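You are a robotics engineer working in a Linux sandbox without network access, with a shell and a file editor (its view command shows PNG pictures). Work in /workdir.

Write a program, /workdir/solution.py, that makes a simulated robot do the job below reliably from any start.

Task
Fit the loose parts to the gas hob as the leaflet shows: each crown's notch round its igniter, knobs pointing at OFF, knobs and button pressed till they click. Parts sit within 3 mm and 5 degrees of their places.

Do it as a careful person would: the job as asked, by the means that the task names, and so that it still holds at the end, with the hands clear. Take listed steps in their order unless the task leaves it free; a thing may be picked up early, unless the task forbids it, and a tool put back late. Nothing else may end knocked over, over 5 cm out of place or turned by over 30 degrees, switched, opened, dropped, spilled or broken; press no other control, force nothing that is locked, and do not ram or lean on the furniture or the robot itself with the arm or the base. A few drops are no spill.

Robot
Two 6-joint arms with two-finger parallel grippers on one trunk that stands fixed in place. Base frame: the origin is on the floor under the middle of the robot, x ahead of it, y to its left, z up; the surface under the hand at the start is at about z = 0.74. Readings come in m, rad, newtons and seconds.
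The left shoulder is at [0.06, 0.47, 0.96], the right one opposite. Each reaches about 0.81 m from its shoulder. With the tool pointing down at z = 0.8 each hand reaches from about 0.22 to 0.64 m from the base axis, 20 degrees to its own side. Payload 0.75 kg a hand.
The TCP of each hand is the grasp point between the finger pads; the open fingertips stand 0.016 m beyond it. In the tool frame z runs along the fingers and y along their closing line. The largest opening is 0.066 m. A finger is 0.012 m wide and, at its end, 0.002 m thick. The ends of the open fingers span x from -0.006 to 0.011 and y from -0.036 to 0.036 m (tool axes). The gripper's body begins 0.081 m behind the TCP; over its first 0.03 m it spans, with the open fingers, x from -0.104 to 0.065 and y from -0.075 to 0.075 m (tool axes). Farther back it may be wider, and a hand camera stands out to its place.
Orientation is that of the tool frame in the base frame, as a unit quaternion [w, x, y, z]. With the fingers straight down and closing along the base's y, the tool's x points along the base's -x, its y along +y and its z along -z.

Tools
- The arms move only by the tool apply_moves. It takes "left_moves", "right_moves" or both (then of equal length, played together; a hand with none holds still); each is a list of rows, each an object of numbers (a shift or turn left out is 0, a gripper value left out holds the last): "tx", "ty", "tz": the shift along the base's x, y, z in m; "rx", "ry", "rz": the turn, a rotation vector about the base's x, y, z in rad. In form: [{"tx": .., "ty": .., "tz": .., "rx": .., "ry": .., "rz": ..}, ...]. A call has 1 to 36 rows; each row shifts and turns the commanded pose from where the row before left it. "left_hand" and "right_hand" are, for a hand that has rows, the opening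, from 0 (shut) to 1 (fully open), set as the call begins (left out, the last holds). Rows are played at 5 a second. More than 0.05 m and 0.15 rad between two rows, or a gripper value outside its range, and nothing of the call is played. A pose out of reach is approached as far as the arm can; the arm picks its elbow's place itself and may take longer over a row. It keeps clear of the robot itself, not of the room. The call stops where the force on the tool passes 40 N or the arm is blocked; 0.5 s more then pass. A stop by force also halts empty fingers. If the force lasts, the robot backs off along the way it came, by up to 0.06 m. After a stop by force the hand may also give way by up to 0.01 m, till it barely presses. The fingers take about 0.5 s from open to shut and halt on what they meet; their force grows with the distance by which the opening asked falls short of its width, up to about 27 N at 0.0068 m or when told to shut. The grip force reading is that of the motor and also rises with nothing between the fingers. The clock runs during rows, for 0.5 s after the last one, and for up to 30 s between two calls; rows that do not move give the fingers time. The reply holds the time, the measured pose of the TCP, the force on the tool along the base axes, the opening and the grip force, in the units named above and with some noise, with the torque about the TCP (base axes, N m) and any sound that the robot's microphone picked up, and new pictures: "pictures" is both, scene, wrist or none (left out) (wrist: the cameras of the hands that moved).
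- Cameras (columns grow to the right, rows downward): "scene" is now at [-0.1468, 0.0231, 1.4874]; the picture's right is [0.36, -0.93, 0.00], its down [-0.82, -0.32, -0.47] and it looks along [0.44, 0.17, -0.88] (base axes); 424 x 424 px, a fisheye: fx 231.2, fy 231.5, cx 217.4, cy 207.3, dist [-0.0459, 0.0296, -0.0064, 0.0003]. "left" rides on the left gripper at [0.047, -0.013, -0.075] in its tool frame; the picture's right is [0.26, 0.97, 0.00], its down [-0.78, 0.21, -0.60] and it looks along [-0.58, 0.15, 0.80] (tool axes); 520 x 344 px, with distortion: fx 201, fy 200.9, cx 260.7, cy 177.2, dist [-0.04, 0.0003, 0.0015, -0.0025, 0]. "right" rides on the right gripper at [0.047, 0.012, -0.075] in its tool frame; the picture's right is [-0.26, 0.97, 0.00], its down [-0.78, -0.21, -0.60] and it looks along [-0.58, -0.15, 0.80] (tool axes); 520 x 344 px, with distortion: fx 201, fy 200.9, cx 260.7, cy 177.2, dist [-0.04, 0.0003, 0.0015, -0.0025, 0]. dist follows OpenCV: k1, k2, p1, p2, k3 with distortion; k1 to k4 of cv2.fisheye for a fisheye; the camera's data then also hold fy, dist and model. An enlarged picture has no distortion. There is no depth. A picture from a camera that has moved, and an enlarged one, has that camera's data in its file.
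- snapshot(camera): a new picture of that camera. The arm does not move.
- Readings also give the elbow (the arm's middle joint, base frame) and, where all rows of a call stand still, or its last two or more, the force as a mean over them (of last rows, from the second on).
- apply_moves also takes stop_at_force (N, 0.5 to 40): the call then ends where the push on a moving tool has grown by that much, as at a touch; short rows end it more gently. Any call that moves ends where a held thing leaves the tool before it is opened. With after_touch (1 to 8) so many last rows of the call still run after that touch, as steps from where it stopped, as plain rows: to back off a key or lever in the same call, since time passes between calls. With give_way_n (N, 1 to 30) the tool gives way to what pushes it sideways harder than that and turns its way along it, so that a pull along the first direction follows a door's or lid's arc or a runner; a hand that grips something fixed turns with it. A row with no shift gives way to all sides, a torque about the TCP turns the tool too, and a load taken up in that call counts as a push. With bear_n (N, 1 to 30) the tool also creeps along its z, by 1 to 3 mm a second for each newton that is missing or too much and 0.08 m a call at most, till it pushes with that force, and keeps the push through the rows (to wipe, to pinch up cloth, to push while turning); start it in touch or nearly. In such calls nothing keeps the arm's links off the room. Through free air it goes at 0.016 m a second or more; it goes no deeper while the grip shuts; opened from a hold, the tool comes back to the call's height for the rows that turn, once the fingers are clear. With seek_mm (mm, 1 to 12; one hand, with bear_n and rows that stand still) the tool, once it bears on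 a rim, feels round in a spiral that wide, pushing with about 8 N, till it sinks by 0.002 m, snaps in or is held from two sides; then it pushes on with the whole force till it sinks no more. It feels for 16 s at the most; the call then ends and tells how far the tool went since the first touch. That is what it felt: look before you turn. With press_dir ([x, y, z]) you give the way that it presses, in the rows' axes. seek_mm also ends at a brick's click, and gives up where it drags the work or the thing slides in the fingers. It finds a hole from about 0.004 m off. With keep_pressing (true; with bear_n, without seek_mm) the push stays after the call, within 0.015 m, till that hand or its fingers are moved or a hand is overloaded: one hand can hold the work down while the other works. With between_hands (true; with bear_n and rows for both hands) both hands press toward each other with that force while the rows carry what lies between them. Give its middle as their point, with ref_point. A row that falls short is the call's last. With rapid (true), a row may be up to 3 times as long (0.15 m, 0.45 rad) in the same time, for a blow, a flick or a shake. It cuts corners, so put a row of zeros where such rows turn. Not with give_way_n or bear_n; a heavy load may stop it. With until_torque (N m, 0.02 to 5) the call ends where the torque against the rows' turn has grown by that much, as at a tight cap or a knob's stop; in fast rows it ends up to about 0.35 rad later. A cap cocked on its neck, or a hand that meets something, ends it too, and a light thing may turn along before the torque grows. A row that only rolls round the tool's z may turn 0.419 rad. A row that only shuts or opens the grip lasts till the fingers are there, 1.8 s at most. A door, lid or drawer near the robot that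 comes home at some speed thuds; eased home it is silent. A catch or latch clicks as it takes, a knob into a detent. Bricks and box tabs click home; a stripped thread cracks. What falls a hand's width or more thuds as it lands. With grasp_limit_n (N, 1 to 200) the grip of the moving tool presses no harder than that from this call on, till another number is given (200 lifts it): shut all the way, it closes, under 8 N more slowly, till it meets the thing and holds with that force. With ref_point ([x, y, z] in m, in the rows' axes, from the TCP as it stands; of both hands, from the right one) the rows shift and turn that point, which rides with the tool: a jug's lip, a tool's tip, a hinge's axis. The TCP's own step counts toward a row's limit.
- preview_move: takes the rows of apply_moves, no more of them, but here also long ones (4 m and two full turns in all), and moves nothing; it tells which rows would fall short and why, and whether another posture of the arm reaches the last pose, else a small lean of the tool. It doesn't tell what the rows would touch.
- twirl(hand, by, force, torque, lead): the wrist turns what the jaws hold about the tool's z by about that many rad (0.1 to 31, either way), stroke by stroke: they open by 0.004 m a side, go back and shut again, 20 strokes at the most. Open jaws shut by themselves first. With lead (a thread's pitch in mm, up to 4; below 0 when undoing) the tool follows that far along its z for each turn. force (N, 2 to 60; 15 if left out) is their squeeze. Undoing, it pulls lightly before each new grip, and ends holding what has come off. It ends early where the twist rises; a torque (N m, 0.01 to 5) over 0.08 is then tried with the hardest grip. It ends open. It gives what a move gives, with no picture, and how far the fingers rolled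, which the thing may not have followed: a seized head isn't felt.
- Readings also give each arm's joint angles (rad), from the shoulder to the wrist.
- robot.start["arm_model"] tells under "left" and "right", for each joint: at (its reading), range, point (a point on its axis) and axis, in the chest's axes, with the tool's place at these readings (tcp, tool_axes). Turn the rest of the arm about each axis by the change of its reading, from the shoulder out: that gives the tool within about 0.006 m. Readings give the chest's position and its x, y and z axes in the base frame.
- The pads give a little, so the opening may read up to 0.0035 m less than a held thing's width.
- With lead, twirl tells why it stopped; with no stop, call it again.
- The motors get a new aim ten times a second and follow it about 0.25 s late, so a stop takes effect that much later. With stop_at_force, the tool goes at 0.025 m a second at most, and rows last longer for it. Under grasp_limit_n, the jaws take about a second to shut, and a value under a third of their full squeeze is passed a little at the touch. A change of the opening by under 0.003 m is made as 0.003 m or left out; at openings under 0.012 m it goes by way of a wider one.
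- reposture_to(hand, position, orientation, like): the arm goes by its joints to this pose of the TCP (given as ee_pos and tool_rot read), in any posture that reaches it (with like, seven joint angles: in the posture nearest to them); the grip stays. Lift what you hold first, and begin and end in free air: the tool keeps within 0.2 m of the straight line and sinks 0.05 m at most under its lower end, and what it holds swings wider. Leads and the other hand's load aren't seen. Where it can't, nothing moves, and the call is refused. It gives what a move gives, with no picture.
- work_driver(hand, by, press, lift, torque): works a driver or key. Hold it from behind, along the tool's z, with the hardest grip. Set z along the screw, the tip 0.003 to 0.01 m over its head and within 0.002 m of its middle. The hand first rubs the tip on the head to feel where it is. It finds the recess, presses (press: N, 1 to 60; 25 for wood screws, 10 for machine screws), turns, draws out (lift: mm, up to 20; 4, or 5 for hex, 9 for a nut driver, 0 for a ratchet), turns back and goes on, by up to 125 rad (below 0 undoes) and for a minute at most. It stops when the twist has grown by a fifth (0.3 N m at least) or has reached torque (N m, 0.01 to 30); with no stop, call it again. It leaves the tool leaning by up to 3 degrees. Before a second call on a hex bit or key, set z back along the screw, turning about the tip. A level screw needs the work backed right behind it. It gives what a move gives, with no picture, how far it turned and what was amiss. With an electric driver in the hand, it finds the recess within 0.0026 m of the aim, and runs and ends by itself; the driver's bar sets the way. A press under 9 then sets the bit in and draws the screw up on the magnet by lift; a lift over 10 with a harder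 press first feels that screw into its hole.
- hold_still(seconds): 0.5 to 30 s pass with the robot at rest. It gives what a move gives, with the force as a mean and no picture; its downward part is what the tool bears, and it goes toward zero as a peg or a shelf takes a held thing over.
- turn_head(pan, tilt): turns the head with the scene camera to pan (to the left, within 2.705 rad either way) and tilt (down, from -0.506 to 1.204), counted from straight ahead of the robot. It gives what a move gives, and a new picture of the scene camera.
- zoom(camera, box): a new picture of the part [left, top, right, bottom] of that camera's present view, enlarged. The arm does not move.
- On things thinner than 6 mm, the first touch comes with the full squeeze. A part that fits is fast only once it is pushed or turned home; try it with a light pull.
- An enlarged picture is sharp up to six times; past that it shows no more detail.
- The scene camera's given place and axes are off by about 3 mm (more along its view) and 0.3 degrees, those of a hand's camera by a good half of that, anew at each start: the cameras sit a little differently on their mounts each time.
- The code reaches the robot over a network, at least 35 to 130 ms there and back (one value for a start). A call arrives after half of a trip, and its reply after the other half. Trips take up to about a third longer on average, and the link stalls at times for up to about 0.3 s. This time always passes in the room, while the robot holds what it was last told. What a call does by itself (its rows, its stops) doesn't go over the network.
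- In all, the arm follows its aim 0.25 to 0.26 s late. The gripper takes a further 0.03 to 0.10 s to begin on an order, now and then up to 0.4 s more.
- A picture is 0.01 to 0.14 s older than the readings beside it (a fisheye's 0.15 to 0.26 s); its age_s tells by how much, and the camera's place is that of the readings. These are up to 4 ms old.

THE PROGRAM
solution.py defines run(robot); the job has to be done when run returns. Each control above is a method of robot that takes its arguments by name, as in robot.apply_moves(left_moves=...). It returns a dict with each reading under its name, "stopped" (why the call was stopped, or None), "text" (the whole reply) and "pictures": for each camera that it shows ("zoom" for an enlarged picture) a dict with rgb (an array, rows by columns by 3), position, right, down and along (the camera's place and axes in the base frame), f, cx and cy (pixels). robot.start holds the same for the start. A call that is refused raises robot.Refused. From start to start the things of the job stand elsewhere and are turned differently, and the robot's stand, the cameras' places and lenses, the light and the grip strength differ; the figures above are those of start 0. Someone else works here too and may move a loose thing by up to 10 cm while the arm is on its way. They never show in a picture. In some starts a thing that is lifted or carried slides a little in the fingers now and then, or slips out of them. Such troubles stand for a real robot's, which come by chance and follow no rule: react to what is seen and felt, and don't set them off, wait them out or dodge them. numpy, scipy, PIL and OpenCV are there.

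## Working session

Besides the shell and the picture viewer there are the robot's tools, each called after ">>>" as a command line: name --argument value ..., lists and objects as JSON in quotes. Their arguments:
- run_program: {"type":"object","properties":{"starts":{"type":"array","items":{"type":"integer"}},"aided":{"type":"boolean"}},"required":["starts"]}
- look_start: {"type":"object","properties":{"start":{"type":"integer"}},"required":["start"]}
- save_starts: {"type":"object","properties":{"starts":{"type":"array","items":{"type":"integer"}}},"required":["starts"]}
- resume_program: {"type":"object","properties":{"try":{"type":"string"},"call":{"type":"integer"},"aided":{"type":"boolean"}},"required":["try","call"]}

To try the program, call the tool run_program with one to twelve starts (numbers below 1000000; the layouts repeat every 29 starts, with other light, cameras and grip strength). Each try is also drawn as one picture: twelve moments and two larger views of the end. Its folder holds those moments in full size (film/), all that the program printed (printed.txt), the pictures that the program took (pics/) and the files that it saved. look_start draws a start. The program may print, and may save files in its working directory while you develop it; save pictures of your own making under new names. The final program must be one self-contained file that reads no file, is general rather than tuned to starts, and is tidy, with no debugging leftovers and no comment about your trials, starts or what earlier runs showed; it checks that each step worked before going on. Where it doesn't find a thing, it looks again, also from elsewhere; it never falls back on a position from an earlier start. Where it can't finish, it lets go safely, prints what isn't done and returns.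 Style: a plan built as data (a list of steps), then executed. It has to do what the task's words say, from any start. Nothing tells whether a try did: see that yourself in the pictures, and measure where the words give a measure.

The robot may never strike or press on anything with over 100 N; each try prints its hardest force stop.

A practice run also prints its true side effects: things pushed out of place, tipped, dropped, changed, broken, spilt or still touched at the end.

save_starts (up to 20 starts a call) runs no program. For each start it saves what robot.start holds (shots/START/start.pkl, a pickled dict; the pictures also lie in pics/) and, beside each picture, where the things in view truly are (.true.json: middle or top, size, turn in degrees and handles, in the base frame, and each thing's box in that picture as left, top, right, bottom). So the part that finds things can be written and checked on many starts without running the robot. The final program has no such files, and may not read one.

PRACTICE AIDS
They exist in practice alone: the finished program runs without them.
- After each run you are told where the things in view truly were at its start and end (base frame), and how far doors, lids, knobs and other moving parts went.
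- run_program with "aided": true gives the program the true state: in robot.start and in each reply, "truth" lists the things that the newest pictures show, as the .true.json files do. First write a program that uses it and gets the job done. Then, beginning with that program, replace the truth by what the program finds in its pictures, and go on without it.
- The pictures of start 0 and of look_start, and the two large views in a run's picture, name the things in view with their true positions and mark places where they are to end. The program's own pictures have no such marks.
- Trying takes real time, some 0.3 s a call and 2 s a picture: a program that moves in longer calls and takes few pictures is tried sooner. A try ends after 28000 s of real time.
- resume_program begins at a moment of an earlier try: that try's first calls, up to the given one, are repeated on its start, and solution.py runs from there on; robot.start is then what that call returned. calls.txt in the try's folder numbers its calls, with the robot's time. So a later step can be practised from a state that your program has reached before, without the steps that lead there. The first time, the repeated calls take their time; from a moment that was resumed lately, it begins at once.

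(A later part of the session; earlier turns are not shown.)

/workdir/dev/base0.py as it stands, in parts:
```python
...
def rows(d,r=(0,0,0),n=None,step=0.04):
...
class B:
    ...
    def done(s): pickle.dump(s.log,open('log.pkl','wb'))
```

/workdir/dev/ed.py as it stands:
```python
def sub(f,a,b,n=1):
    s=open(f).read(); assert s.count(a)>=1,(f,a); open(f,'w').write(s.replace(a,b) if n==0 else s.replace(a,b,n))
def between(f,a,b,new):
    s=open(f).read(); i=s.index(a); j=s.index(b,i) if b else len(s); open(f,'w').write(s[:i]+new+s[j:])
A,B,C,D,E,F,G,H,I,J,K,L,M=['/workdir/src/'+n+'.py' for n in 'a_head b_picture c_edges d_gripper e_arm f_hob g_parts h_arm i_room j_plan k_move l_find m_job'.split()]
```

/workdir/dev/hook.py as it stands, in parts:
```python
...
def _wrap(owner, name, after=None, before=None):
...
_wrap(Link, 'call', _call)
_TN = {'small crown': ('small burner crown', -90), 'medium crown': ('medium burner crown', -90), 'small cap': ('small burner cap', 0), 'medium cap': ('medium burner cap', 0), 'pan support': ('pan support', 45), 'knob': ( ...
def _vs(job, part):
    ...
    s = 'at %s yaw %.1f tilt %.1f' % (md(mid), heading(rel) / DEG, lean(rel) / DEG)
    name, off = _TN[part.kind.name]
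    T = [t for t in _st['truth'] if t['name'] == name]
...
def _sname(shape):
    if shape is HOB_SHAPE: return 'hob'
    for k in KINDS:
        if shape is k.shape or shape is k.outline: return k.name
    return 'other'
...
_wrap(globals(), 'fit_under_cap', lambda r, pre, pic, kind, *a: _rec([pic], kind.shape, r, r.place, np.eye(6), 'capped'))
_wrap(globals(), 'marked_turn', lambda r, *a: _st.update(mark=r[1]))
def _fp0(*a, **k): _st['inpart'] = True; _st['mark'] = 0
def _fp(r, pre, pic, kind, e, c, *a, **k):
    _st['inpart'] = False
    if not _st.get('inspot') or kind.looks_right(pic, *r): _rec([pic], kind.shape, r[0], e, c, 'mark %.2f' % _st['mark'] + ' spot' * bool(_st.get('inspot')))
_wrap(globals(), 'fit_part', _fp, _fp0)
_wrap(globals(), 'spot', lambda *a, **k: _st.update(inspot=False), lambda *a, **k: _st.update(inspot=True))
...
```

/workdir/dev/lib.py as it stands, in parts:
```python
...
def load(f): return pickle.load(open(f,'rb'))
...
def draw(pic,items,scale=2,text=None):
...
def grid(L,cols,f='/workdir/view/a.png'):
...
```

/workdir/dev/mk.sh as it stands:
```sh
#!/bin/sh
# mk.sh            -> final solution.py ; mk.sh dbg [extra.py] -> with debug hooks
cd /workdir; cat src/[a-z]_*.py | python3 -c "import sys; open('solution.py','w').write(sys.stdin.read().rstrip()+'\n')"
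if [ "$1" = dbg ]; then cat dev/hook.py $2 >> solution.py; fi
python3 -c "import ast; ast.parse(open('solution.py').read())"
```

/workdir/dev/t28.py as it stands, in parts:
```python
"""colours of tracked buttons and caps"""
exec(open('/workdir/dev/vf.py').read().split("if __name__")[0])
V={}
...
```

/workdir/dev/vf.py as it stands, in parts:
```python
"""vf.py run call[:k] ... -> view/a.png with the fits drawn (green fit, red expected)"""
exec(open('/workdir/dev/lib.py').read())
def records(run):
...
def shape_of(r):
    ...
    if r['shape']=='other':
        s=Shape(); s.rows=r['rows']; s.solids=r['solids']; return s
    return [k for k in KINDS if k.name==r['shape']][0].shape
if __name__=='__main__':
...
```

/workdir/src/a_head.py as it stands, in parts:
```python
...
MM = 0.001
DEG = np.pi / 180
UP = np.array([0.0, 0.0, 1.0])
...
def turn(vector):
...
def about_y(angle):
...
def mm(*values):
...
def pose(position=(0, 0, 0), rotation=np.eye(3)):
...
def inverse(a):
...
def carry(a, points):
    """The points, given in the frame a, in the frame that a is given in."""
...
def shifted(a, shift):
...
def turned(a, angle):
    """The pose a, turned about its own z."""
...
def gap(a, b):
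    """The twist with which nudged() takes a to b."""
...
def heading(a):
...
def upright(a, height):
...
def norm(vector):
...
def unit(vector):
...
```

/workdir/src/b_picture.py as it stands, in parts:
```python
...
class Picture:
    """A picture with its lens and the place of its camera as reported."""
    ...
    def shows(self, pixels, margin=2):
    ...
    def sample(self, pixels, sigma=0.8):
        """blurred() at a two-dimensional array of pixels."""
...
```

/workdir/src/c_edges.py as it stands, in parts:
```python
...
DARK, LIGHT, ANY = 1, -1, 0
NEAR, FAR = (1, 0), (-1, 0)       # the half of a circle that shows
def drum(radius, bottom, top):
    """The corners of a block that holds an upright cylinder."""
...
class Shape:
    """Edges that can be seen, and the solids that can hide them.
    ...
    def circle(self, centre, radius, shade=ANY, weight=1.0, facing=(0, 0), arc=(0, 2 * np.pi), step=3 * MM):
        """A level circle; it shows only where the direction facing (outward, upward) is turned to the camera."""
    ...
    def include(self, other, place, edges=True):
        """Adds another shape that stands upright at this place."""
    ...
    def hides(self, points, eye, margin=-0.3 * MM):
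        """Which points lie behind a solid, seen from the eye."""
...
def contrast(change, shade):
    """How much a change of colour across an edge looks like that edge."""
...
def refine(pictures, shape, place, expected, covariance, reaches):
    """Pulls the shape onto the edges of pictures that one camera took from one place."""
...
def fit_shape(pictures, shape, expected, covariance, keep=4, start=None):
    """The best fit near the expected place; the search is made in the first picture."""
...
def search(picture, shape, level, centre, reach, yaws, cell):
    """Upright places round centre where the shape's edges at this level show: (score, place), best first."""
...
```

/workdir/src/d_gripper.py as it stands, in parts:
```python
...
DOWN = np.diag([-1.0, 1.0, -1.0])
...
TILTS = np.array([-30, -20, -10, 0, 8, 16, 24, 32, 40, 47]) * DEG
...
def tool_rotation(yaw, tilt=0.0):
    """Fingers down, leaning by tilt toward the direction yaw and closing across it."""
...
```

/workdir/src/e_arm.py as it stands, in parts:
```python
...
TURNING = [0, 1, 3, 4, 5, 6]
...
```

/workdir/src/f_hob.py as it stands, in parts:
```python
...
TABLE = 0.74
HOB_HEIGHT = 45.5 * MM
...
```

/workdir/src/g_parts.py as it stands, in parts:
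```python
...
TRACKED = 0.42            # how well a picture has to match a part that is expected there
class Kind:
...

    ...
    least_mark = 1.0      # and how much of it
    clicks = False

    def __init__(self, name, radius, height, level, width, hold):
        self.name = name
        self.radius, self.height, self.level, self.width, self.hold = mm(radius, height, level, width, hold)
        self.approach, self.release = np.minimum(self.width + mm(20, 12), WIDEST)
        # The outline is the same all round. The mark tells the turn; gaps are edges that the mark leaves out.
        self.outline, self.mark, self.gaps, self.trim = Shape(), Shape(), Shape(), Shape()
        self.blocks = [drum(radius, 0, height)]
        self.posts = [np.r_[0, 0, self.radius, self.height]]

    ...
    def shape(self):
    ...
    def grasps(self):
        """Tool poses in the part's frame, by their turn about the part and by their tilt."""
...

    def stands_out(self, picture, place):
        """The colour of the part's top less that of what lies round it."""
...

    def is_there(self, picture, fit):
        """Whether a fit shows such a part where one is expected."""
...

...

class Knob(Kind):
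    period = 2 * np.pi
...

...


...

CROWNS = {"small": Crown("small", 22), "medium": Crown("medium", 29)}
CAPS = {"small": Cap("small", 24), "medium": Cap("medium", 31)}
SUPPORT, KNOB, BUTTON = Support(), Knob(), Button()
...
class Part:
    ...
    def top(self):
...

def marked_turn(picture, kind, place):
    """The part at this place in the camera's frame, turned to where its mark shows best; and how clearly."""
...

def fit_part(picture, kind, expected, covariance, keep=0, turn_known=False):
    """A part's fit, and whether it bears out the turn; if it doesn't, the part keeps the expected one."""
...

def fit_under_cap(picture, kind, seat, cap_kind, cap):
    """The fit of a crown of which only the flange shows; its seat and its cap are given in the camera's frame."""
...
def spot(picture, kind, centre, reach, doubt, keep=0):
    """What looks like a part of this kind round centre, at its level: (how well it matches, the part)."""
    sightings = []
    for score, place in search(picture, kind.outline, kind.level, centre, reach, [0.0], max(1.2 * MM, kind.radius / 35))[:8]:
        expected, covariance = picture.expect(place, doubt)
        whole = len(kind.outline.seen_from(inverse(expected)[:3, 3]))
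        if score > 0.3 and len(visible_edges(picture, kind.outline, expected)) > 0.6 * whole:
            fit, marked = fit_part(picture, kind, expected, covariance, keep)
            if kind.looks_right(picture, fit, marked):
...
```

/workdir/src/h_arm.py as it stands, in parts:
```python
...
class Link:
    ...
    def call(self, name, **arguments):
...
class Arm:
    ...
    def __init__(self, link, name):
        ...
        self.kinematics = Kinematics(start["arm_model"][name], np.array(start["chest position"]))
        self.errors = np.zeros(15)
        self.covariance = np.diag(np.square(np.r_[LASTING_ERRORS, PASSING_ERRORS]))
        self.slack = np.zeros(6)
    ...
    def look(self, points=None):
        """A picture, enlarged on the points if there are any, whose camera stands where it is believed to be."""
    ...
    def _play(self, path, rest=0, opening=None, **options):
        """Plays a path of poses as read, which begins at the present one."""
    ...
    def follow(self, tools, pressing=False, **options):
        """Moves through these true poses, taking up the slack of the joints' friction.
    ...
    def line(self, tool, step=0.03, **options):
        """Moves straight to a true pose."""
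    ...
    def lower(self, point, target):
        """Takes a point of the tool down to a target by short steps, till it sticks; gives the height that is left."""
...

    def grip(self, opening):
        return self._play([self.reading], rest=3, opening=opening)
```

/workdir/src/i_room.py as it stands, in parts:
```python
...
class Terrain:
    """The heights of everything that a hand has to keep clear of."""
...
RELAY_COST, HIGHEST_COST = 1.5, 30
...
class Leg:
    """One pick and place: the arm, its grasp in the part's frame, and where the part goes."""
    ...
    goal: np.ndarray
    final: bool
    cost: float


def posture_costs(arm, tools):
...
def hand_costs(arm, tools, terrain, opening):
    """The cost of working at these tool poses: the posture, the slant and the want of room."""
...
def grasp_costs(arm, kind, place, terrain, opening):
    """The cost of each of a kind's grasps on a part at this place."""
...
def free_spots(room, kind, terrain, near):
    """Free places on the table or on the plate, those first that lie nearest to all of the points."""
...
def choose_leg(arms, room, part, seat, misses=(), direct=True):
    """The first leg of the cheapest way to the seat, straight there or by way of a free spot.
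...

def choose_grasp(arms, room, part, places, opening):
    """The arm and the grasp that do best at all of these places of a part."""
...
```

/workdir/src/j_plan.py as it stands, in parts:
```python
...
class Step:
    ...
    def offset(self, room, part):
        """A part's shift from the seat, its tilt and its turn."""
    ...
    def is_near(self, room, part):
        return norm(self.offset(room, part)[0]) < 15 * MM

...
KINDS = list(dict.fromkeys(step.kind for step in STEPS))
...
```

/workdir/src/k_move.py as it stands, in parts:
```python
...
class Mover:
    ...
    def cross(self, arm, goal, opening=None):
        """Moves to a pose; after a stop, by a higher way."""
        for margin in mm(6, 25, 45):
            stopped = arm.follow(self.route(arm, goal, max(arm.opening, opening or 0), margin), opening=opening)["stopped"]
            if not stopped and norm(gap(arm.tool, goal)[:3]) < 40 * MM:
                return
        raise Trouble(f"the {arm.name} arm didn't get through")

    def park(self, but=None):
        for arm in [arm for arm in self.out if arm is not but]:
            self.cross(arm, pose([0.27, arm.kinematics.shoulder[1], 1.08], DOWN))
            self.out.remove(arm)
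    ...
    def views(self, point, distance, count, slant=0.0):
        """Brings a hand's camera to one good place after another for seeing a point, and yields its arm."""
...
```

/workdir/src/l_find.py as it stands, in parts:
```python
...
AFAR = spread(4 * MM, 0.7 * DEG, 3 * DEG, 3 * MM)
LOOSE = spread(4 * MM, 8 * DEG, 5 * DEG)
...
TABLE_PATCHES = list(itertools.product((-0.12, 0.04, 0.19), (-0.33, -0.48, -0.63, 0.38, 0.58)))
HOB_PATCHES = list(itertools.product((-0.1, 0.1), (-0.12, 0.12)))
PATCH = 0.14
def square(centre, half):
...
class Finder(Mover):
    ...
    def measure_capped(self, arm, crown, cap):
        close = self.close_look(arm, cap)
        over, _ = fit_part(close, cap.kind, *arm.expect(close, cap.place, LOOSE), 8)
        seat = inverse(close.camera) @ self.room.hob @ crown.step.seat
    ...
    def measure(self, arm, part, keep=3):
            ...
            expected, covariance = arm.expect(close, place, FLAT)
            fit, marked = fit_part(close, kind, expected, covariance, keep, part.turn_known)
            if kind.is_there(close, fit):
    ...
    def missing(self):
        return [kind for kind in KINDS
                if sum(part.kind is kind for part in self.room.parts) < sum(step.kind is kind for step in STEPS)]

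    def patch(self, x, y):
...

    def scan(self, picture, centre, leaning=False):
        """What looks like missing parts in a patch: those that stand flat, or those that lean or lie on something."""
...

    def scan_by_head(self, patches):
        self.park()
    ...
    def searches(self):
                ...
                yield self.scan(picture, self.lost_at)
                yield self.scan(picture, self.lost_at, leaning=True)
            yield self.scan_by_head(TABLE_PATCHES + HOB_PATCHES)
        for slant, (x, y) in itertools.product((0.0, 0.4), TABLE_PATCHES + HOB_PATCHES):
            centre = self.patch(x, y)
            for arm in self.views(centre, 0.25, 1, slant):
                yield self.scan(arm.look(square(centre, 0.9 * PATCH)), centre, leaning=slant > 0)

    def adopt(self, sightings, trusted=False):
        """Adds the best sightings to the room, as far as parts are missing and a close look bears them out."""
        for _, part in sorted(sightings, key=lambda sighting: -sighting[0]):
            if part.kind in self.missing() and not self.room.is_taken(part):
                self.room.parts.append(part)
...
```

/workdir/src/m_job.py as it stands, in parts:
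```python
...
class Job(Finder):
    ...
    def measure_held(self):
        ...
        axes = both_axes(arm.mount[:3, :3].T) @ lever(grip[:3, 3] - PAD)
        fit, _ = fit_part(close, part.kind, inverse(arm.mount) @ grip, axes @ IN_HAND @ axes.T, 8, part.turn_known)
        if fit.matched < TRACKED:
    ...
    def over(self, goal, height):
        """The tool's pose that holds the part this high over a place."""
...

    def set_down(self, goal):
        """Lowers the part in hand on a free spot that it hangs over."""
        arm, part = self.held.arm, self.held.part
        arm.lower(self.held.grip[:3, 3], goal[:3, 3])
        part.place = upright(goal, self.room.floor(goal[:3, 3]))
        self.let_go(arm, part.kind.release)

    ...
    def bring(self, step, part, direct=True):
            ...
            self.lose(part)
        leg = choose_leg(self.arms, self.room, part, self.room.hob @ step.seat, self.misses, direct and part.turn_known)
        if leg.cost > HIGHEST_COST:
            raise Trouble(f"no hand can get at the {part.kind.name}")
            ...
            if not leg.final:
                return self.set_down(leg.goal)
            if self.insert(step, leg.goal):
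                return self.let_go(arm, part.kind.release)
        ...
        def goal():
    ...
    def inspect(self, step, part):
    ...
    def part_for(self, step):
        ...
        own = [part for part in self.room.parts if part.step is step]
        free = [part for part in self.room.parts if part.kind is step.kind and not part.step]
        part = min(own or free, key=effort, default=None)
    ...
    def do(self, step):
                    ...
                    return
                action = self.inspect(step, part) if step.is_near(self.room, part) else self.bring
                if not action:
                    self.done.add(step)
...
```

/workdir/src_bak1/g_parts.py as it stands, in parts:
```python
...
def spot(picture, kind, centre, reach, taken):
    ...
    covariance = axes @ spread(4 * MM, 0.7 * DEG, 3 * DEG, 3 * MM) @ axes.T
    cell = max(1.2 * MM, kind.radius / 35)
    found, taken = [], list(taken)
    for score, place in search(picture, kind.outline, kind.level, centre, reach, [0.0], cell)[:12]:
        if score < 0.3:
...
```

View /workdir/view/a.png

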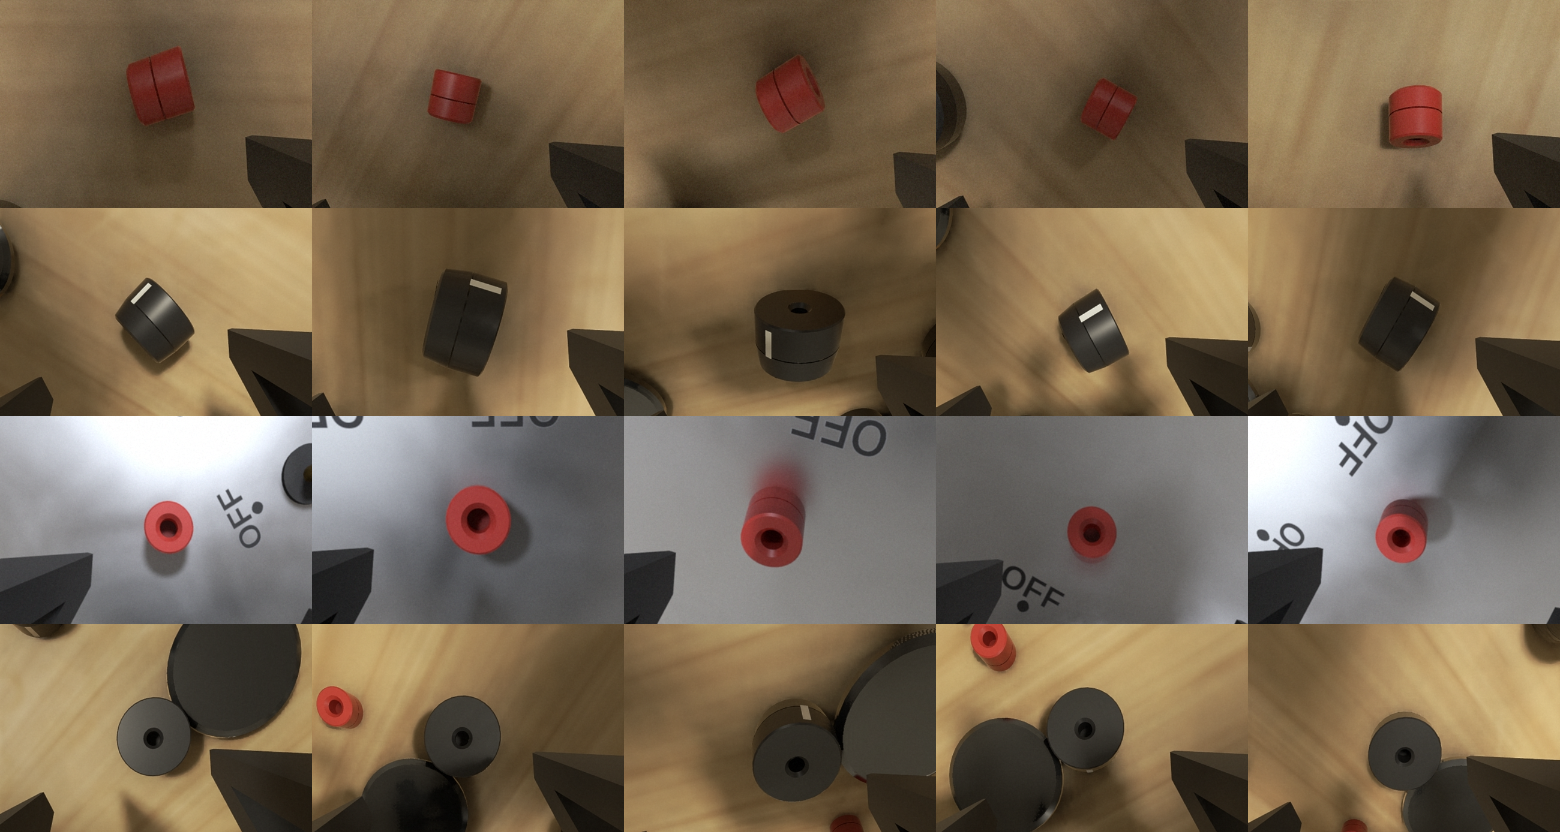

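```bash
cd /workdir && cat > /tmp/e2.py <<'E'
exec(open('/workdir/dev/ed.py').read())
# ---------------- parts
sub(G, '''    clicks = False

    def __init__(self, name, radius, height, level, width, hold):
        self.name = name
''', '''    clicks = False
    headings = [0.0]      # the turns in which it is searched for

    def __init__(self, name, radius, height, level, width, hold):
        self.name = name
        self.proper, self.toppled = self, []      # the same part as it should stand, and as it shouldn't
''')
sub(G, '''        self.blocks = [drum(radius, 0, height)]
''', '''        self.plan = self.outline
        self.blocks = [drum(radius, 0, height)]
''')
between(G, "    def stands_out(self", "    def is_there(self", '''    def colour(self, picture, place, radius):
        """The colour on a circle at the height of the part's top."""
        pixels = picture.pixels(carry(place, drum(radius / MM, self.height / MM, self.height / MM)))
        seen = picture.sample(pixels[None])[0][picture.shows(pixels)]
        return np.median(seen, axis=0) if len(seen) else np.full(3, np.nan)

    def stands_out(self, picture, place):
        """The colour of the part's top less that of what lies round it."""
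        return self.colour(picture, place, 0.6 * self.radius) - self.colour(picture, place, 1.2 * self.radius + 4 * MM)

    def shows_bore(self, picture, place):
        return (self.colour(picture, place, MM) - self.colour(picture, place, 6.5 * MM))[0] < -0.2

    def fit(self, picture, expected, covariance, keep=0, turn_known=False):
        """The part's fit, and whether it bears out the turn; if it doesn't, the part keeps the expected one."""
        fit = fit_shape([picture], self.shape if turn_known else self.outline, expected, covariance, keep)
        if not self.period:
            return fit, True
        place, mark = self.turn_by_mark(picture, fit.place)
        if mark < self.clear_mark:
            return fit, False
        expected = turned(expected, heading(inverse(expected) @ place))
        fits = [refine([picture], self.shape, turned(place, angle), expected, covariance, (5, 3, 2, 1.5))
                for angle in (0, -2.5 * DEG, 2.5 * DEG)]
        return max(fits, key=lambda fit: fit.count), True

    def turn_by_mark(self, picture, place):
        """The part at this place in the camera's frame, turned to where its mark shows best; and how clearly."""
        eye = inverse(place)[:3, 3]
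        marks = np.vstack([self.mark.rows, self.gaps.rows])
        weights = np.r_[self.mark.rows[:, 13], -self.gaps.rows[:, 13]]
        yaws = np.arange(-self.period / 2, self.period / 2, 1.5 * DEG)
        turns = turn(yaws[:, None] * UP).transpose(0, 2, 1)
        points, outward, facing = (marks[:, k:k + 3] @ turns for k in (0, 6, 9))
        inner, outer = (picture.pixels(carry(place, points + step * outward)) for step in mm(-1.3, 1.3))
        seen = (picture.shows(inner) & picture.shows(outer) & (np.sum(facing * (eye - points), axis=-1) >= 0)
                & ~self.outline.hides(points.reshape(-1, 3), eye, 1.0 * MM).reshape(points.shape[:2]))
        clear = np.tanh(contrast(picture.sample(outer) - picture.sample(inner), marks[:, 12]) / 0.2)
        marking = 1.0 * (weights > 0)
        scores = (clear * seen) @ weights / np.maximum(seen @ marking, self.least_mark * marking.sum())
        best = np.argmax(ndimage.uniform_filter1d(scores, 3, mode="wrap"))
        return turned(place, yaws[best]), scores[best]

''')
between(G, "def marked_turn(", "def fit_under_cap(", "")
between(G, "class Knob(Kind):", "CROWNS = {", '''class PushFit(Kind):
    """A small part with a bore in its foot. Its profile gives radius and height, from the foot to the top."""

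    clicks = True

    def __init__(self, name, profile):
        (radius, _), *_, (_, level), (_, height) = profile
        super().__init__(name, radius, height, level, 2 * radius, 12)
        self.profile = profile
        self.blocks = [np.vstack([drum(radius, z, z) for radius, z in profile])]
        on_side = OnSide(self)
        self.toppled = [OnHead(self, on_side), on_side]

    def is_there(self, picture, fit):
        return fit.matched > TRACKED and not self.shows_bore(picture, fit.place)


class Knob(PushFit):
    period = 2 * np.pi
    clear_mark = 0.7

    def __init__(self):
        super().__init__("knob", [(18, 0), (18, 12.6), (16.5, 22.9), (15, 24)])
        for (radius, z), weight, facing in zip(self.profile, (0.7, 0.4, 1, 0.7), (NEAR, (1, 0.15), (1, 1), (0, 0))):
            self.outline.circle(mm(0, 0, z), radius * MM, ANY, weight, facing, step=1.5 * MM)
        for side in (1, -1):
            self.mark.line(mm(4.5, side * 1.63, 24.5), mm(13.5, side * 1.63, 24.5), [0, side, 0], LIGHT, step=0.7 * MM)
        self.mark.line(mm(2.9, -1, 24.5), mm(2.9, 1, 24.5), [-1, 0, 0], LIGHT)

    @staticmethod
    def has_colour(difference):
        return difference[0] < -0.15 or difference[1] < -0.15


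class Button(PushFit):
    def __init__(self):
        super().__init__("spark button", [(9, 0), (9, 14.9), (8, 16)])
        for (radius, z), weight, facing in zip(self.profile, (1, 1, 0.7), (NEAR, (1, 1), (0, 0))):
            self.outline.circle(mm(0, 0, z), radius * MM, ANY, weight, facing, step=MM)

    @staticmethod
    def has_colour(difference):
        return difference[2] > 0.12

    def is_there(self, picture, fit):
        return super().is_there(picture, fit) and self.stands_out(picture, fit.place)[2] > 0.035

    def looks_right(self, picture, fit, marked):
        return fit.matched > 0.3 and self.has_colour(self.stands_out(picture, fit.place))


class Toppled(Kind):
    """A push fit that has fallen over about y. Tipped back as far as a hand can, it drops into its next stance."""

    def __init__(self, proper, next_stance, fall, radius, height, level, hold):
        super().__init__(f"toppled {proper.name}", radius, height, level, proper.width / MM, hold)
        self.proper, self.next_stance = proper, next_stance
        lie = self.resting(fall)
        self.tipped = self.resting(fall - np.ptp(TILTS)) @ inverse(lie)
        self.blocks = [carry(lie, block) for block in proper.blocks]
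        edges = Shape()
        for (radius, z), end in ((proper.profile[0], -1), (proper.profile[-2], 1)):
            for facing in (NEAR, (0, end)):
                edges.circle(mm(0, 0, z), radius * MM, ANY, 0.5, facing, step=MM)
        edges.circle(mm(0, 0, 1.5), 3 * MM, DARK, facing=(0, -1))
        self.outline.include(edges, lie)

    def resting(self, fall):
        """The place of the proper part with its middle over the origin, fallen by this much and touching the floor."""
        place = pose(rotation=about_y(fall)) @ pose(-self.proper.height / 2 * UP)
        return shifted(place, -carry(place, self.proper.blocks[0])[:, 2].min() * UP)

    def looks_right(self, picture, fit, marked):
        return self.is_there(picture, fit)


class OnHead(Toppled):
    def __init__(self, proper, next_stance):
        radius, height = proper.radius / MM, proper.height / MM
        super().__init__(proper, next_stance, np.pi, radius, height, height, height - 5)

    def is_there(self, picture, fit):
        return (fit.matched > TRACKED and self.shows_bore(picture, fit.place)
                and self.proper.has_colour(self.stands_out(picture, fit.place)))


class OnSide(Toppled):
    period = 2 * np.pi
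    headings = np.arange(18) * 10 * DEG

    def __init__(self, proper):
        radius, half = proper.radius / MM, proper.height / MM / 2
        super().__init__(proper, proper, np.pi / 2, np.hypot(radius, half), 2 * radius, radius, radius + 2)
        self.plan = Shape()
        for side in (1, -1):
            corners = [mm(z - half, side * across, radius) for across, z in proper.profile[:-1]]
            for start, end in zip(corners, corners[1:]):
                self.plan.line(start, end, [0, side, 0], step=MM)
        self.outline.include(self.plan, np.eye(4))
        for side in (1, -1):
            self.plan.line(mm(side * half, 2 - radius, radius), mm(side * half, radius - 2, radius), [side, 0, 0], step=MM)

    def holds(self):
        hold = [11 * MM - self.proper.height / 2, 0, self.hold]
        return [(hold, tool_rotation(yaw, tilt)) for yaw in (0, np.pi) for tilt in TILTS]

    def turns(self):
        return np.zeros(1)

    def fit(self, picture, expected, covariance, keep=0, turn_known=False):
        fits = [fit_shape([picture], self.outline, turned(expected, angle), covariance, keep)
                for angle in ([0] if turn_known else [0, np.pi])]
        return max(fits, key=lambda fit: fit.matched), True

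    def is_there(self, picture, fit):
        middle = fit.place @ pose(-self.level * UP)
        difference = self.colour(picture, middle, 0.4 * self.level) - self.colour(picture, middle, 1.2 * self.radius)
        return fit.matched > TRACKED and self.proper.has_colour(difference)


''')
sub(G, '''    for score, place in search(picture, kind.outline, kind.level, centre, reach, [0.0], max(1.2 * MM, kind.radius / 35))[:8]:
''', '''    cell = max(1.2 * MM, kind.radius / 35)
    for score, place in search(picture, kind.plan, kind.level, centre, reach, kind.headings, cell)[:8]:
''')
sub(G, "fit_part(picture, kind, expected, covariance, keep)", "kind.fit(picture, expected, covariance, keep)")
sub(L, "fit_part(close, cap.kind, *arm", "cap.kind.fit(close, *arm")
sub(L, "fit_part(close, kind, ", "kind.fit(close, ", 0)
sub(M, "fit_part(close, part.kind, ", "part.kind.fit(close, ")
# ---------------- finder
sub(L, "if sum(part.kind is kind for part", "if sum(part.kind.proper is kind for part")
sub(L, "if part.kind in self.missing() and", "if part.kind.proper in self.missing() and")
between(L, "    def scan(self", "    def scan_by_head", '''    def scan(self, picture, centre, fallen=False):
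        """What looks like missing parts in a patch: those that stand flat, or those that lean, perch or have toppled."""
        sightings = []
        for kind, floor in itertools.product(self.missing(), np.unique(self.room.floor(square(centre, PATCH)))):
            middle = np.r_[centre[:2], floor]
            for stance in kind.toppled if fallen else [kind]:
                sightings += [(matched, part) for matched, part in spot(picture, stance, middle, PATCH, AFAR)
                              if self.room.floor(part.place[:3, 3]) == floor]
            for rise in mm(4, 18) if fallen else []:
                sightings += spot(picture, kind, middle + rise * UP, PATCH, LOOSE, 4)
        return sightings

''')
sub(L, "self.lost_at, leaning=True)", "self.lost_at, fallen=True)")
sub(L, '''        for slant, (x, y) in itertools.product((0.0, 0.4), TABLE_PATCHES + HOB_PATCHES):
            centre = self.patch(x, y)
            for arm in self.views(centre, 0.25, 1, slant):
                yield self.scan(arm.look(square(centre, 0.9 * PATCH)), centre, leaning=slant > 0)
''', '''        for slant, (x, y) in itertools.product((0.0, 0.4), TABLE_PATCHES + HOB_PATCHES):
            centre = self.patch(x, y)
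            for arm in self.views(centre, 0.25, 1, slant):
                picture = arm.look(square(centre, 0.9 * PATCH))
                yield self.scan(picture, centre)
                yield self.scan(picture, centre, fallen=True)
''')
# ---------------- planner
sub(I, "def choose_grasp(arms", '''def choose_tipping(arms, room, part):
    """The leg that tips a toppled part into its next stance or, failing that, lays it where this can be done."""
    kind, terrain, legs = part.kind, Terrain(room, without=part), []
    for arm in arms:
        picks = grasp_costs(arm, kind, part.place, terrain, kind.approach)
        handy = arm.kinematics.shoulder + 0.4 * unit(part.place[:3, 3] - arm.kinematics.shoulder)
        spots = free_spots(room, kind, terrain, [handy])[:90:3]
        places = np.array([turned(place, yaw) for place in spots for yaw in np.arange(12) * 30 * DEG])
        for stance, goals, extra in ((kind.next_stance, places @ kind.tipped, 0), (kind, places, 2 * RELAY_COST)):
            onward = hand_costs(arm, places @ stance.grasps[0, 0], terrain, kind.approach) if stance.proper is not stance else 0
            total = (hand_costs(arm, goals[:, None] @ kind.grasps[0], terrain, kind.release)
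                     + picks.min(axis=0) + np.reshape(onward, (-1, 1)) + extra)
            i, tilt = np.unravel_index(np.argmin(total), total.shape)
            k = np.argmin(picks[:, tilt])
            legs.append(Leg(arm, part, kind.grasps[k, tilt], turned(goals[i], -kind.turns()[k]), False, total[i, tilt],
                            Part(stance, places[i], stance is not KNOB)))
    return min(legs, key=lambda leg: leg.cost)


def choose_grasp(arms''')
sub(I, '''    final: bool
    cost: float
''', '''    final: bool
    cost: float
    result: Part = None       # of a toppled part: how it comes to rest
''')
# ---------------- job
sub(M, '''        leg = choose_leg(self.arms, self.room, part, self.room.hob @ step.seat, self.misses, direct and part.turn_known)
''', '''        if part.kind is step.kind:
            seat = self.room.hob @ step.seat
            leg = choose_leg(self.arms, self.room, part, seat, self.misses, direct and part.turn_known)
        else:
            leg = choose_tipping(self.arms, self.room, part)
''')
sub(M, "                return self.set_down(leg.goal)\n", "                return self.set_down(leg.goal, leg.result)\n")
sub(M, '''    def set_down(self, goal):
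        """Lowers the part in hand on a free spot that it hangs over."""
        arm, part = self.held.arm, self.held.part
        arm.lower(self.held.grip[:3, 3], goal[:3, 3])
        part.place = upright(goal, self.room.floor(goal[:3, 3]))
''', '''    def set_down(self, goal, result=None):
        """Lowers the part in hand on a free spot that it hangs over."""
        arm, part = self.held.arm, self.held.part
        arm.lower(self.held.grip[:3, 3], goal[:3, 3])
        part.place = upright(goal, self.room.floor(goal[:3, 3]))
        if result:
            part.kind, part.place, part.turn_known = result.kind, result.place, result.turn_known
''')
sub(M, "if part.kind is step.kind and not part.step]", "if part.kind.proper is step.kind and not part.step]")
sub(M, '''                action = self.inspect(step, part) if step.is_near(self.room, part) else self.bring
''', '''                action = self.inspect(step, part) if step.is_near(self.room, part) else self.bring
''')
sub(J, "        return norm(self.offset(room, part)[0]) < 15 * MM", "        return part.kind is self.kind and norm(self.offset(room, part)[0]) < 15 * MM")
# ---------------- wrist guard
sub(H, '''    def grip(self, opening):''', '''    def untangle(self):
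        """Takes a wrist that has turned over on the way back to its usual posture, high over the table."""
        if np.abs(np.array(self.link.readings[f"{self.name}_joint angles"])[TURNING] - self.joints).max() > 1:
            self._play([self.reading, shifted(self.reading, mm(0, 0, 100))])
            self.link.call("reposture_to", hand=self.name, position=self.home[:3, 3].tolist(),
                           orientation=[0, 0, 1, 0], like=[0, -0.5, 0, 2, 0, 1.65, 0])
            self.slack = np.zeros(6)

    def grip(self, opening):''')
sub(H, '''        self.errors = np.zeros(15)
''', '''        self.home = pose([0.27, self.kinematics.shoulder[1], 1.08], DOWN)
        self.errors = np.zeros(15)
''')
sub(K, "self.cross(arm, pose([0.27, arm.kinematics.shoulder[1], 1.08], DOWN))", "self.cross(arm, arm.home)")
sub(K, '''        for margin in mm(6, 25, 45):
            stopped = arm.follow(self.route(arm, goal, max(arm.opening, opening or 0), margin), opening=opening)["stopped"]
            if not stopped and norm(gap(arm.tool, goal)[:3]) < 40 * MM:
                return
''', '''        for margin in mm(6, 25, 45):
            route = self.route(arm, goal, max(arm.opening, opening or 0), margin)
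            stopped = arm.follow(route, opening=opening)["stopped"]
            arm.untangle()
            miss = gap(arm.tool, goal)
            if not stopped and norm(miss[:3]) < 40 * MM and norm(miss[3:]) < 20 * DEG:
                return
''')
# ---------------- hook
K_='/workdir/dev/hook.py'
sub(K_, "_wrap(globals(), 'marked_turn',", "_wrap(Kind, 'turn_by_mark',")
sub(K_, "def _fp(r, pre, pic, kind, e, c, *a, **k):", "def _fp(r, pre, kind, pic, e, c, *a, **k):")
sub(K_, "_wrap(globals(), 'fit_part', _fp, _fp0)", "_wrap(Kind, 'fit', _fp, _fp0); _wrap(OnSide, 'fit', _fp, _fp0)")
sub(K_, "    for k in KINDS:\n        if shape is k.shape or shape is k.outline: return k.name", "    for k in KINDS + KNOB.toppled + BUTTON.toppled:\n        if shape is k.shape or shape is k.outline: return k.name + ('' if k.proper is k else ' ' + type(k).__name__)")
sub(K_, "name, off = _TN[part.kind.name]", "name, off = _TN[part.kind.proper.name]; s = type(part.kind).__name__ + ' ' + s if part.kind.proper is not part.kind else s")
sub('/workdir/dev/vf.py', "return [k for k in KINDS if k.name==r['shape']][0].shape", "return [k for k in KINDS + KNOB.toppled + BUTTON.toppled if k.name + ('' if k.proper is k else ' ' + type(k).__name__)==r['shape']][0].shape")
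E
python3 /tmp/e2.py && sh dev/mk.sh dbg && cat > dev/t31.py <<'E'
exec(open('/workdir/dev/lib.py').read())
def pic(d):
    p=Picture.__new__(Picture); p.__dict__.update(d['pic']); p._blurred={}; p.rgb=d['rgb']
    p.hidden=np.unpackbits(d['pic']['hidden'])[:p.rgb.shape[0]*p.rgb.shape[1]].reshape(p.rgb.shape[:2])>0
    return p
L=[]
for f in sorted(glob.glob('runs/%s*/top_*.pkl'%sys.argv[1])):
    d=load(f); p=pic(d); tag=d['tag']; n=int(tag[-1]); kind=KNOB if n else BUTTON
    name='hob knob' if n else 'spark button cap'
    T=[t for t in d['truth'] if t['name']==name and t['tilt']>45]
    if not T: continue
    off=(d['hob'][:3,3]-d['thob'])*[1,1,0]
    ray=p.camera[:3,:3]@np.r_[(p.size/2-p.centre)/p.focal,1] if not tag.startswith('wide') else p.camera[:3,:3]@np.r_[0,0,1]
    c=p.camera[:3,3]+ray*(0.76-p.camera[2,3])/ray[2]
    t=min(T,key=lambda t:norm(np.array(t['centre'])+off-c)); P=np.array(t['centre'])+off
    floor=TABLE+HOB_HEIGHT*(P[2]>0.78); out=[]; t0=time.time(); items=[]
    for st in [kind,*kind.toppled]:
        for m,part in spot(p,st,np.r_[P[:2],floor]+mm(20,10,0),PATCH if not tag.startswith('close') else 0.05,AFAR):
            near=min(d['truth'],key=lambda t:norm((np.array(t['centre'])+off-part.place[:3,3])[:2])); e=norm((np.array(near['centre'])+off-part.place[:3,3])[:2])
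            if st is kind and near['tilt']<45 and near['name']==name and e<.012: continue
            out.append('%s %.2f %s/%d e%.0f h%.0f'%(type(st).__name__,m,near['name'][-10:],near['tilt'],e*1e3,heading(part.place)/DEG))
            items.append((st.outline,inverse(p.camera)@part.place,(0,255,0)))
    print(f[9:].replace('/top',''),t['tilt'],'%.1fs'%(time.time()-t0),out)
    if t['tilt']<130 and tag.startswith('close'): L.append(draw(p,items,.7))
grid(L,4)
E
python3 dev/t31.py 019 2>&1 | cut -c1-200 | awk 'NR%2==0 || $2<130' | head -90
```

```text
start22_close2_84.pkl 180 1.2s ['OnHead 0.79 hob knob/180 e3 h0']
start22_close2_88.pkl 180 0.5s ['OnHead 0.83 hob knob/180 e3 h-0']
start22_close2_92.pkl 180 0.5s ['OnHead 0.80 hob knob/180 e4 h-0']
start22_close3_124.pkl 180 0.5s ['OnHead 0.80 hob knob/180 e2 h0']
start22_close3_128.pkl 180 0.8s ['OnHead 0.84 hob knob/180 e2 h0']
start22_close3_132.pkl 180 0.7s ['OnHead 0.81 hob knob/180 e4 h-0']
start22_patch2_80.pkl 180 1.2s ['OnHead 0.94 hob knob/180 e3 h0']
start22_patch3_120.pkl 180 1.6s ['OnHead 0.86 hob knob/180 e3 h-0', 'OnHead 0.82 hob knob/180 e4 h0']
start22_wide2_79.pkl 180 1.6s ['OnHead 0.94 hob knob/180 e3 h0', 'OnSide 0.48 hob knob/180 e8 h88', 'OnSide 0.50 hob knob/0 e5 h171', 'OnSide 0.50 hob knob/0 e10 h160']
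start22_wide3_119.pkl 180 1.2s ['OnHead 0.87 hob knob/180 e3 h-0', 'OnHead 0.82 hob knob/180 e3 h-0', 'OnSide 0.46 hob knob/180 e6 h91', 'OnSide 0.43 hob knob/180 e5 h130']
start23_close0_62.pkl 96 0.3s ['OnSide 0.64 button cap/96 e7 h-71']
start23_close0_64.pkl 96 0.2s ['Button 0.33 button cap/96 e3 h0', 'OnSide 0.48 button cap/96 e4 h-161']
start23_close0_66.pkl 96 0.2s ['Button 0.36 button cap/96 e4 h0', 'OnSide 0.54 button cap/96 e5 h19']
start23_close0_68.pkl 96 0.4s ['Button 0.32 button cap/96 e10 h0', 'OnSide 0.50 button cap/96 e8 h110']
start23_close0_70.pkl 96 0.3s ['OnSide 0.50 button cap/96 e6 h-70']
start23_close0_72.pkl 96 0.2s ['Button 0.33 button cap/96 e4 h0']
start23_close1_104.pkl 180 0.2s []
start23_close1_108.pkl 180 0.1s []
start23_close1_112.pkl 180 0.1s []
start23_close2_154.pkl 180 0.6s ['OnHead 0.85 hob knob/180 e0 h-0']
start23_close2_158.pkl 180 0.6s ['OnHead 0.85 hob knob/180 e3 h0']
start23_close2_162.pkl 180 0.5s ['OnHead 0.82 hob knob/180 e2 h0']
start23_close3_196.pkl 180 0.4s ['OnHead 0.79 hob knob/180 e3 h0']
start23_close3_200.pkl 180 0.7s ['OnHead 0.80 hob knob/180 e3 h0']
start23_close3_204.pkl 180 0.6s ['OnHead 0.75 hob knob/180 e2 h-0']
start23_patch0_57.pkl 96 1.3s ['Button 0.58 button cap/96 e5 h-0', 'OnSide 0.81 button cap/96 e6 h-71']
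start23_patch0_60.pkl 96 1.2s ['Button 0.59 button cap/96 e5 h0', 'OnSide 0.78 button cap/96 e4 h20']
start23_patch1_97.pkl 180 1.2s ['OnHead 0.86 hob knob/180 e3 h0', 'OnSide 0.57 hob knob/180 e1 h171', 'OnSide 0.42 hob knob/180 e9 h170']
start23_patch2_150.pkl 180 1.1s ['OnHead 0.90 hob knob/180 e1 h-0', 'OnSide 0.45 hob knob/180 e6 h101']
start23_patch3_192.pkl 180 1.3s ['OnHead 0.81 hob knob/180 e1 h0', 'OnHead 0.82 hob knob/180 e1 h0', 'OnSide 0.42 hob knob/180 e3 h-20', 'OnSide 0.42 hob knob/180 e5 h-110', 'OnSide 0.44 hob knob/180 
start23_wide0_56.pkl 96 1.2s ['Button 0.65 button cap/96 e6 h-0', 'OnSide 0.67 button cap/96 e6 h20']
start23_wide0_59.pkl 96 1.0s ['Button 0.65 button cap/96 e5 h0', 'OnSide 0.81 button cap/96 e4 h19']
start23_wide1_99.pkl 180 1.4s ['OnHead 0.86 hob knob/180 e4 h0', 'OnSide 0.46 hob knob/180 e10 h170', 'OnSide 0.51 hob knob/180 e3 h-10', 'OnSide 0.44 burner cap/0 e21 h170', 'OnSide 0.42 burner cap/0
start23_wide2_149.pkl 180 1.3s ['OnHead 0.86 hob knob/180 e1 h0', 'OnSide 0.43 hob knob/180 e5 h-140']
start23_wide3_191.pkl 180 1.3s ['OnHead 0.76 hob knob/180 e1 h0', 'OnHead 0.93 hob knob/180 e0 h0', 'OnHead 0.43 rner crown/0 e9 h-0', 'OnSide 0.51 hob knob/180 e6 h-20', 'OnSide 0.53 hob knob/180 e3 
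start24_close0_65.pkl 180 0.3s ['Button 0.60 button cap/180 e4 h-0', 'OnHead 0.50 button cap/180 e4 h0']
start24_close0_69.pkl 180 0.3s ['Button 0.67 button cap/180 e1 h-0', 'OnHead 0.55 button cap/180 e3 h0']
start24_close0_73.pkl 180 0.3s ['Button 0.61 button cap/180 e2 h0', 'OnHead 0.71 button cap/180 e3 h0']
start24_close1_109.pkl 180 0.4s ['OnHead 0.87 hob knob/180 e3 h-0']
start24_close1_113.pkl 180 0.5s ['OnHead 0.75 hob knob/180 e2 h0']
start24_close1_117.pkl 180 0.5s ['OnHead 0.74 hob knob/180 e2 h0']
start24_close2_146.pkl 180 0.2s ['OnHead 0.82 hob knob/180 e3 h0']
start24_close2_150.pkl 180 0.6s ['OnHead 0.81 hob knob/180 e4 h0']
start24_close2_154.pkl 180 0.5s ['OnHead 0.84 hob knob/180 e2 h0']
start24_patch0_61.pkl 180 1.1s ['Button 0.78 button cap/180 e3 h0', 'OnHead 0.88 button cap/180 e3 h-0', 'OnSide 0.46 button cap/180 e2 h180']
start24_patch1_99.pkl 180 1.2s ['OnHead 0.50 hob knob/180 e3 h0']
start24_patch2_142.pkl 180 1.4s ['OnHead 0.77 hob knob/180 e3 h-0', 'OnSide 0.46 hob knob/0 e8 h-161', 'OnSide 0.44 hob knob/180 e3 h20']
start24_wide0_60.pkl 180 1.4s ['Button 0.87 button cap/180 e3 h0', 'OnHead 0.89 button cap/180 e4 h-0', 'OnSide 0.62 button cap/180 e3 h90']
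start24_wide1_98.pkl 180 1.2s ['OnHead 0.69 hob knob/180 e2 h-0', 'OnSide 0.45 hob knob/180 e15 h130']
start24_wide2_141.pkl 180 1.3s ['OnHead 0.79 hob knob/180 e3 h-0', 'OnSide 0.55 hob knob/0 e33 h89']
start25_close0_72.pkl 180 0.2s ['Button 0.61 button cap/180 e3 h-0', 'OnHead 0.74 button cap/180 e3 h-0']
start25_close0_76.pkl 180 0.5s ['Button 0.68 button cap/180 e2 h0', 'OnHead 0.74 button cap/180 e1 h-0']
start25_close0_80.pkl 180 0.5s ['Button 0.67 button cap/180 e1 h-0', 'OnHead 0.80 button cap/180 e1 h-0']
start25_close1_112.pkl 180 0.5s ['OnHead 0.71 hob knob/180 e0 h0']
start25_close1_116.pkl 180 0.6s ['OnHead 0.80 hob knob/180 e1 h-0']
start25_close1_120.pkl 180 0.5s ['OnHead 0.81 hob knob/180 e1 h-0']
start25_close2_154.pkl 180 0.6s ['OnHead 0.81 hob knob/180 e2 h-0']
start25_close2_158.pkl 180 0.5s ['OnHead 0.79 hob knob/180 e2 h0']
start25_close2_163.pkl 180 0.6s ['OnHead 0.81 hob knob/180 e1 h-0']
start25_close3_196.pkl 87 0.3s ['OnSide 0.65 hob knob/87 e1 h-17']
start25_close3_198.pkl 87 0.3s []
start25_close3_200.pkl 87 0.2s ['OnSide 0.65 hob knob/87 e1 h-16']
start25_close3_202.pkl 87 0.7s []
start25_close3_204.pkl 87 0.8s []
start25_close3_206.pkl 87 0.3s ['OnSide 0.63 hob knob/87 e1 h-17']
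start25_patch0_66.pkl 180 1.0s ['Button 0.73 button cap/180 e4 h0', 'OnHead 0.93 button cap/180 e4 h0', 'OnSide 0.44 button cap/180 e4 h30']
start25_patch1_108.pkl 180 1.4s ['OnHead 0.83 hob knob/180 e0 h-0', 'OnSide 0.43 burner cap/0 e9 h1', 'OnSide 0.43 hob knob/0 e4 h-140']
start25_patch2_150.pkl 180 1.2s ['OnHead 0.87 hob knob/180 e0 h-0']
start25_patch3_191.pkl 87 1.2s ['OnHead 0.88 hob knob/180 e0 h-0', 'OnHead 0.88 hob knob/180 e1 h-0', 'OnSide 0.61 hob knob/87 e1 h-20', 'OnSide 0.62 hob knob/87 e109 h81', 'OnSide 0.48 hob knob/180 e
start25_patch3_194.pkl 87 1.2s ['OnHead 0.85 hob knob/180 e2 h0', 'OnHead 0.90 hob knob/180 e2 h0', 'OnSide 0.82 hob knob/87 e2 h-13', 'OnSide 0.44 hob knob/87 e13 h69']
start25_wide0_65.pkl 180 1.0s ['Button 0.86 button cap/180 e4 h-0', 'OnHead 0.90 button cap/180 e4 h-0', 'OnSide 0.55 button cap/180 e3 h90']
start25_wide1_107.pkl 180 1.4s ['OnHead 0.87 hob knob/180 e0 h0', 'OnSide 0.44 burner cap/0 e10 h-1', 'OnSide 0.45 hob knob/0 e9 h130', 'OnSide 0.46 hob knob/180 e6 h171']
start25_wide2_149.pkl 180 1.5s ['OnHead 0.79 hob knob/180 e1 h-0', 'OnSide 0.42 hob knob/180 e5 h150', 'OnSide 0.46 hob knob/180 e5 h-80', 'OnSide 0.45 hob knob/180 e12 h161', 'OnSide 0.46 hob knob/18
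start25_wide3_193.pkl 180 1.2s ['OnHead 0.83 hob knob/180 e2 h0', 'OnHead 0.62 hob knob/180 e2 h0', 'OnSide 0.78 hob knob/87 e0 h-15']
```

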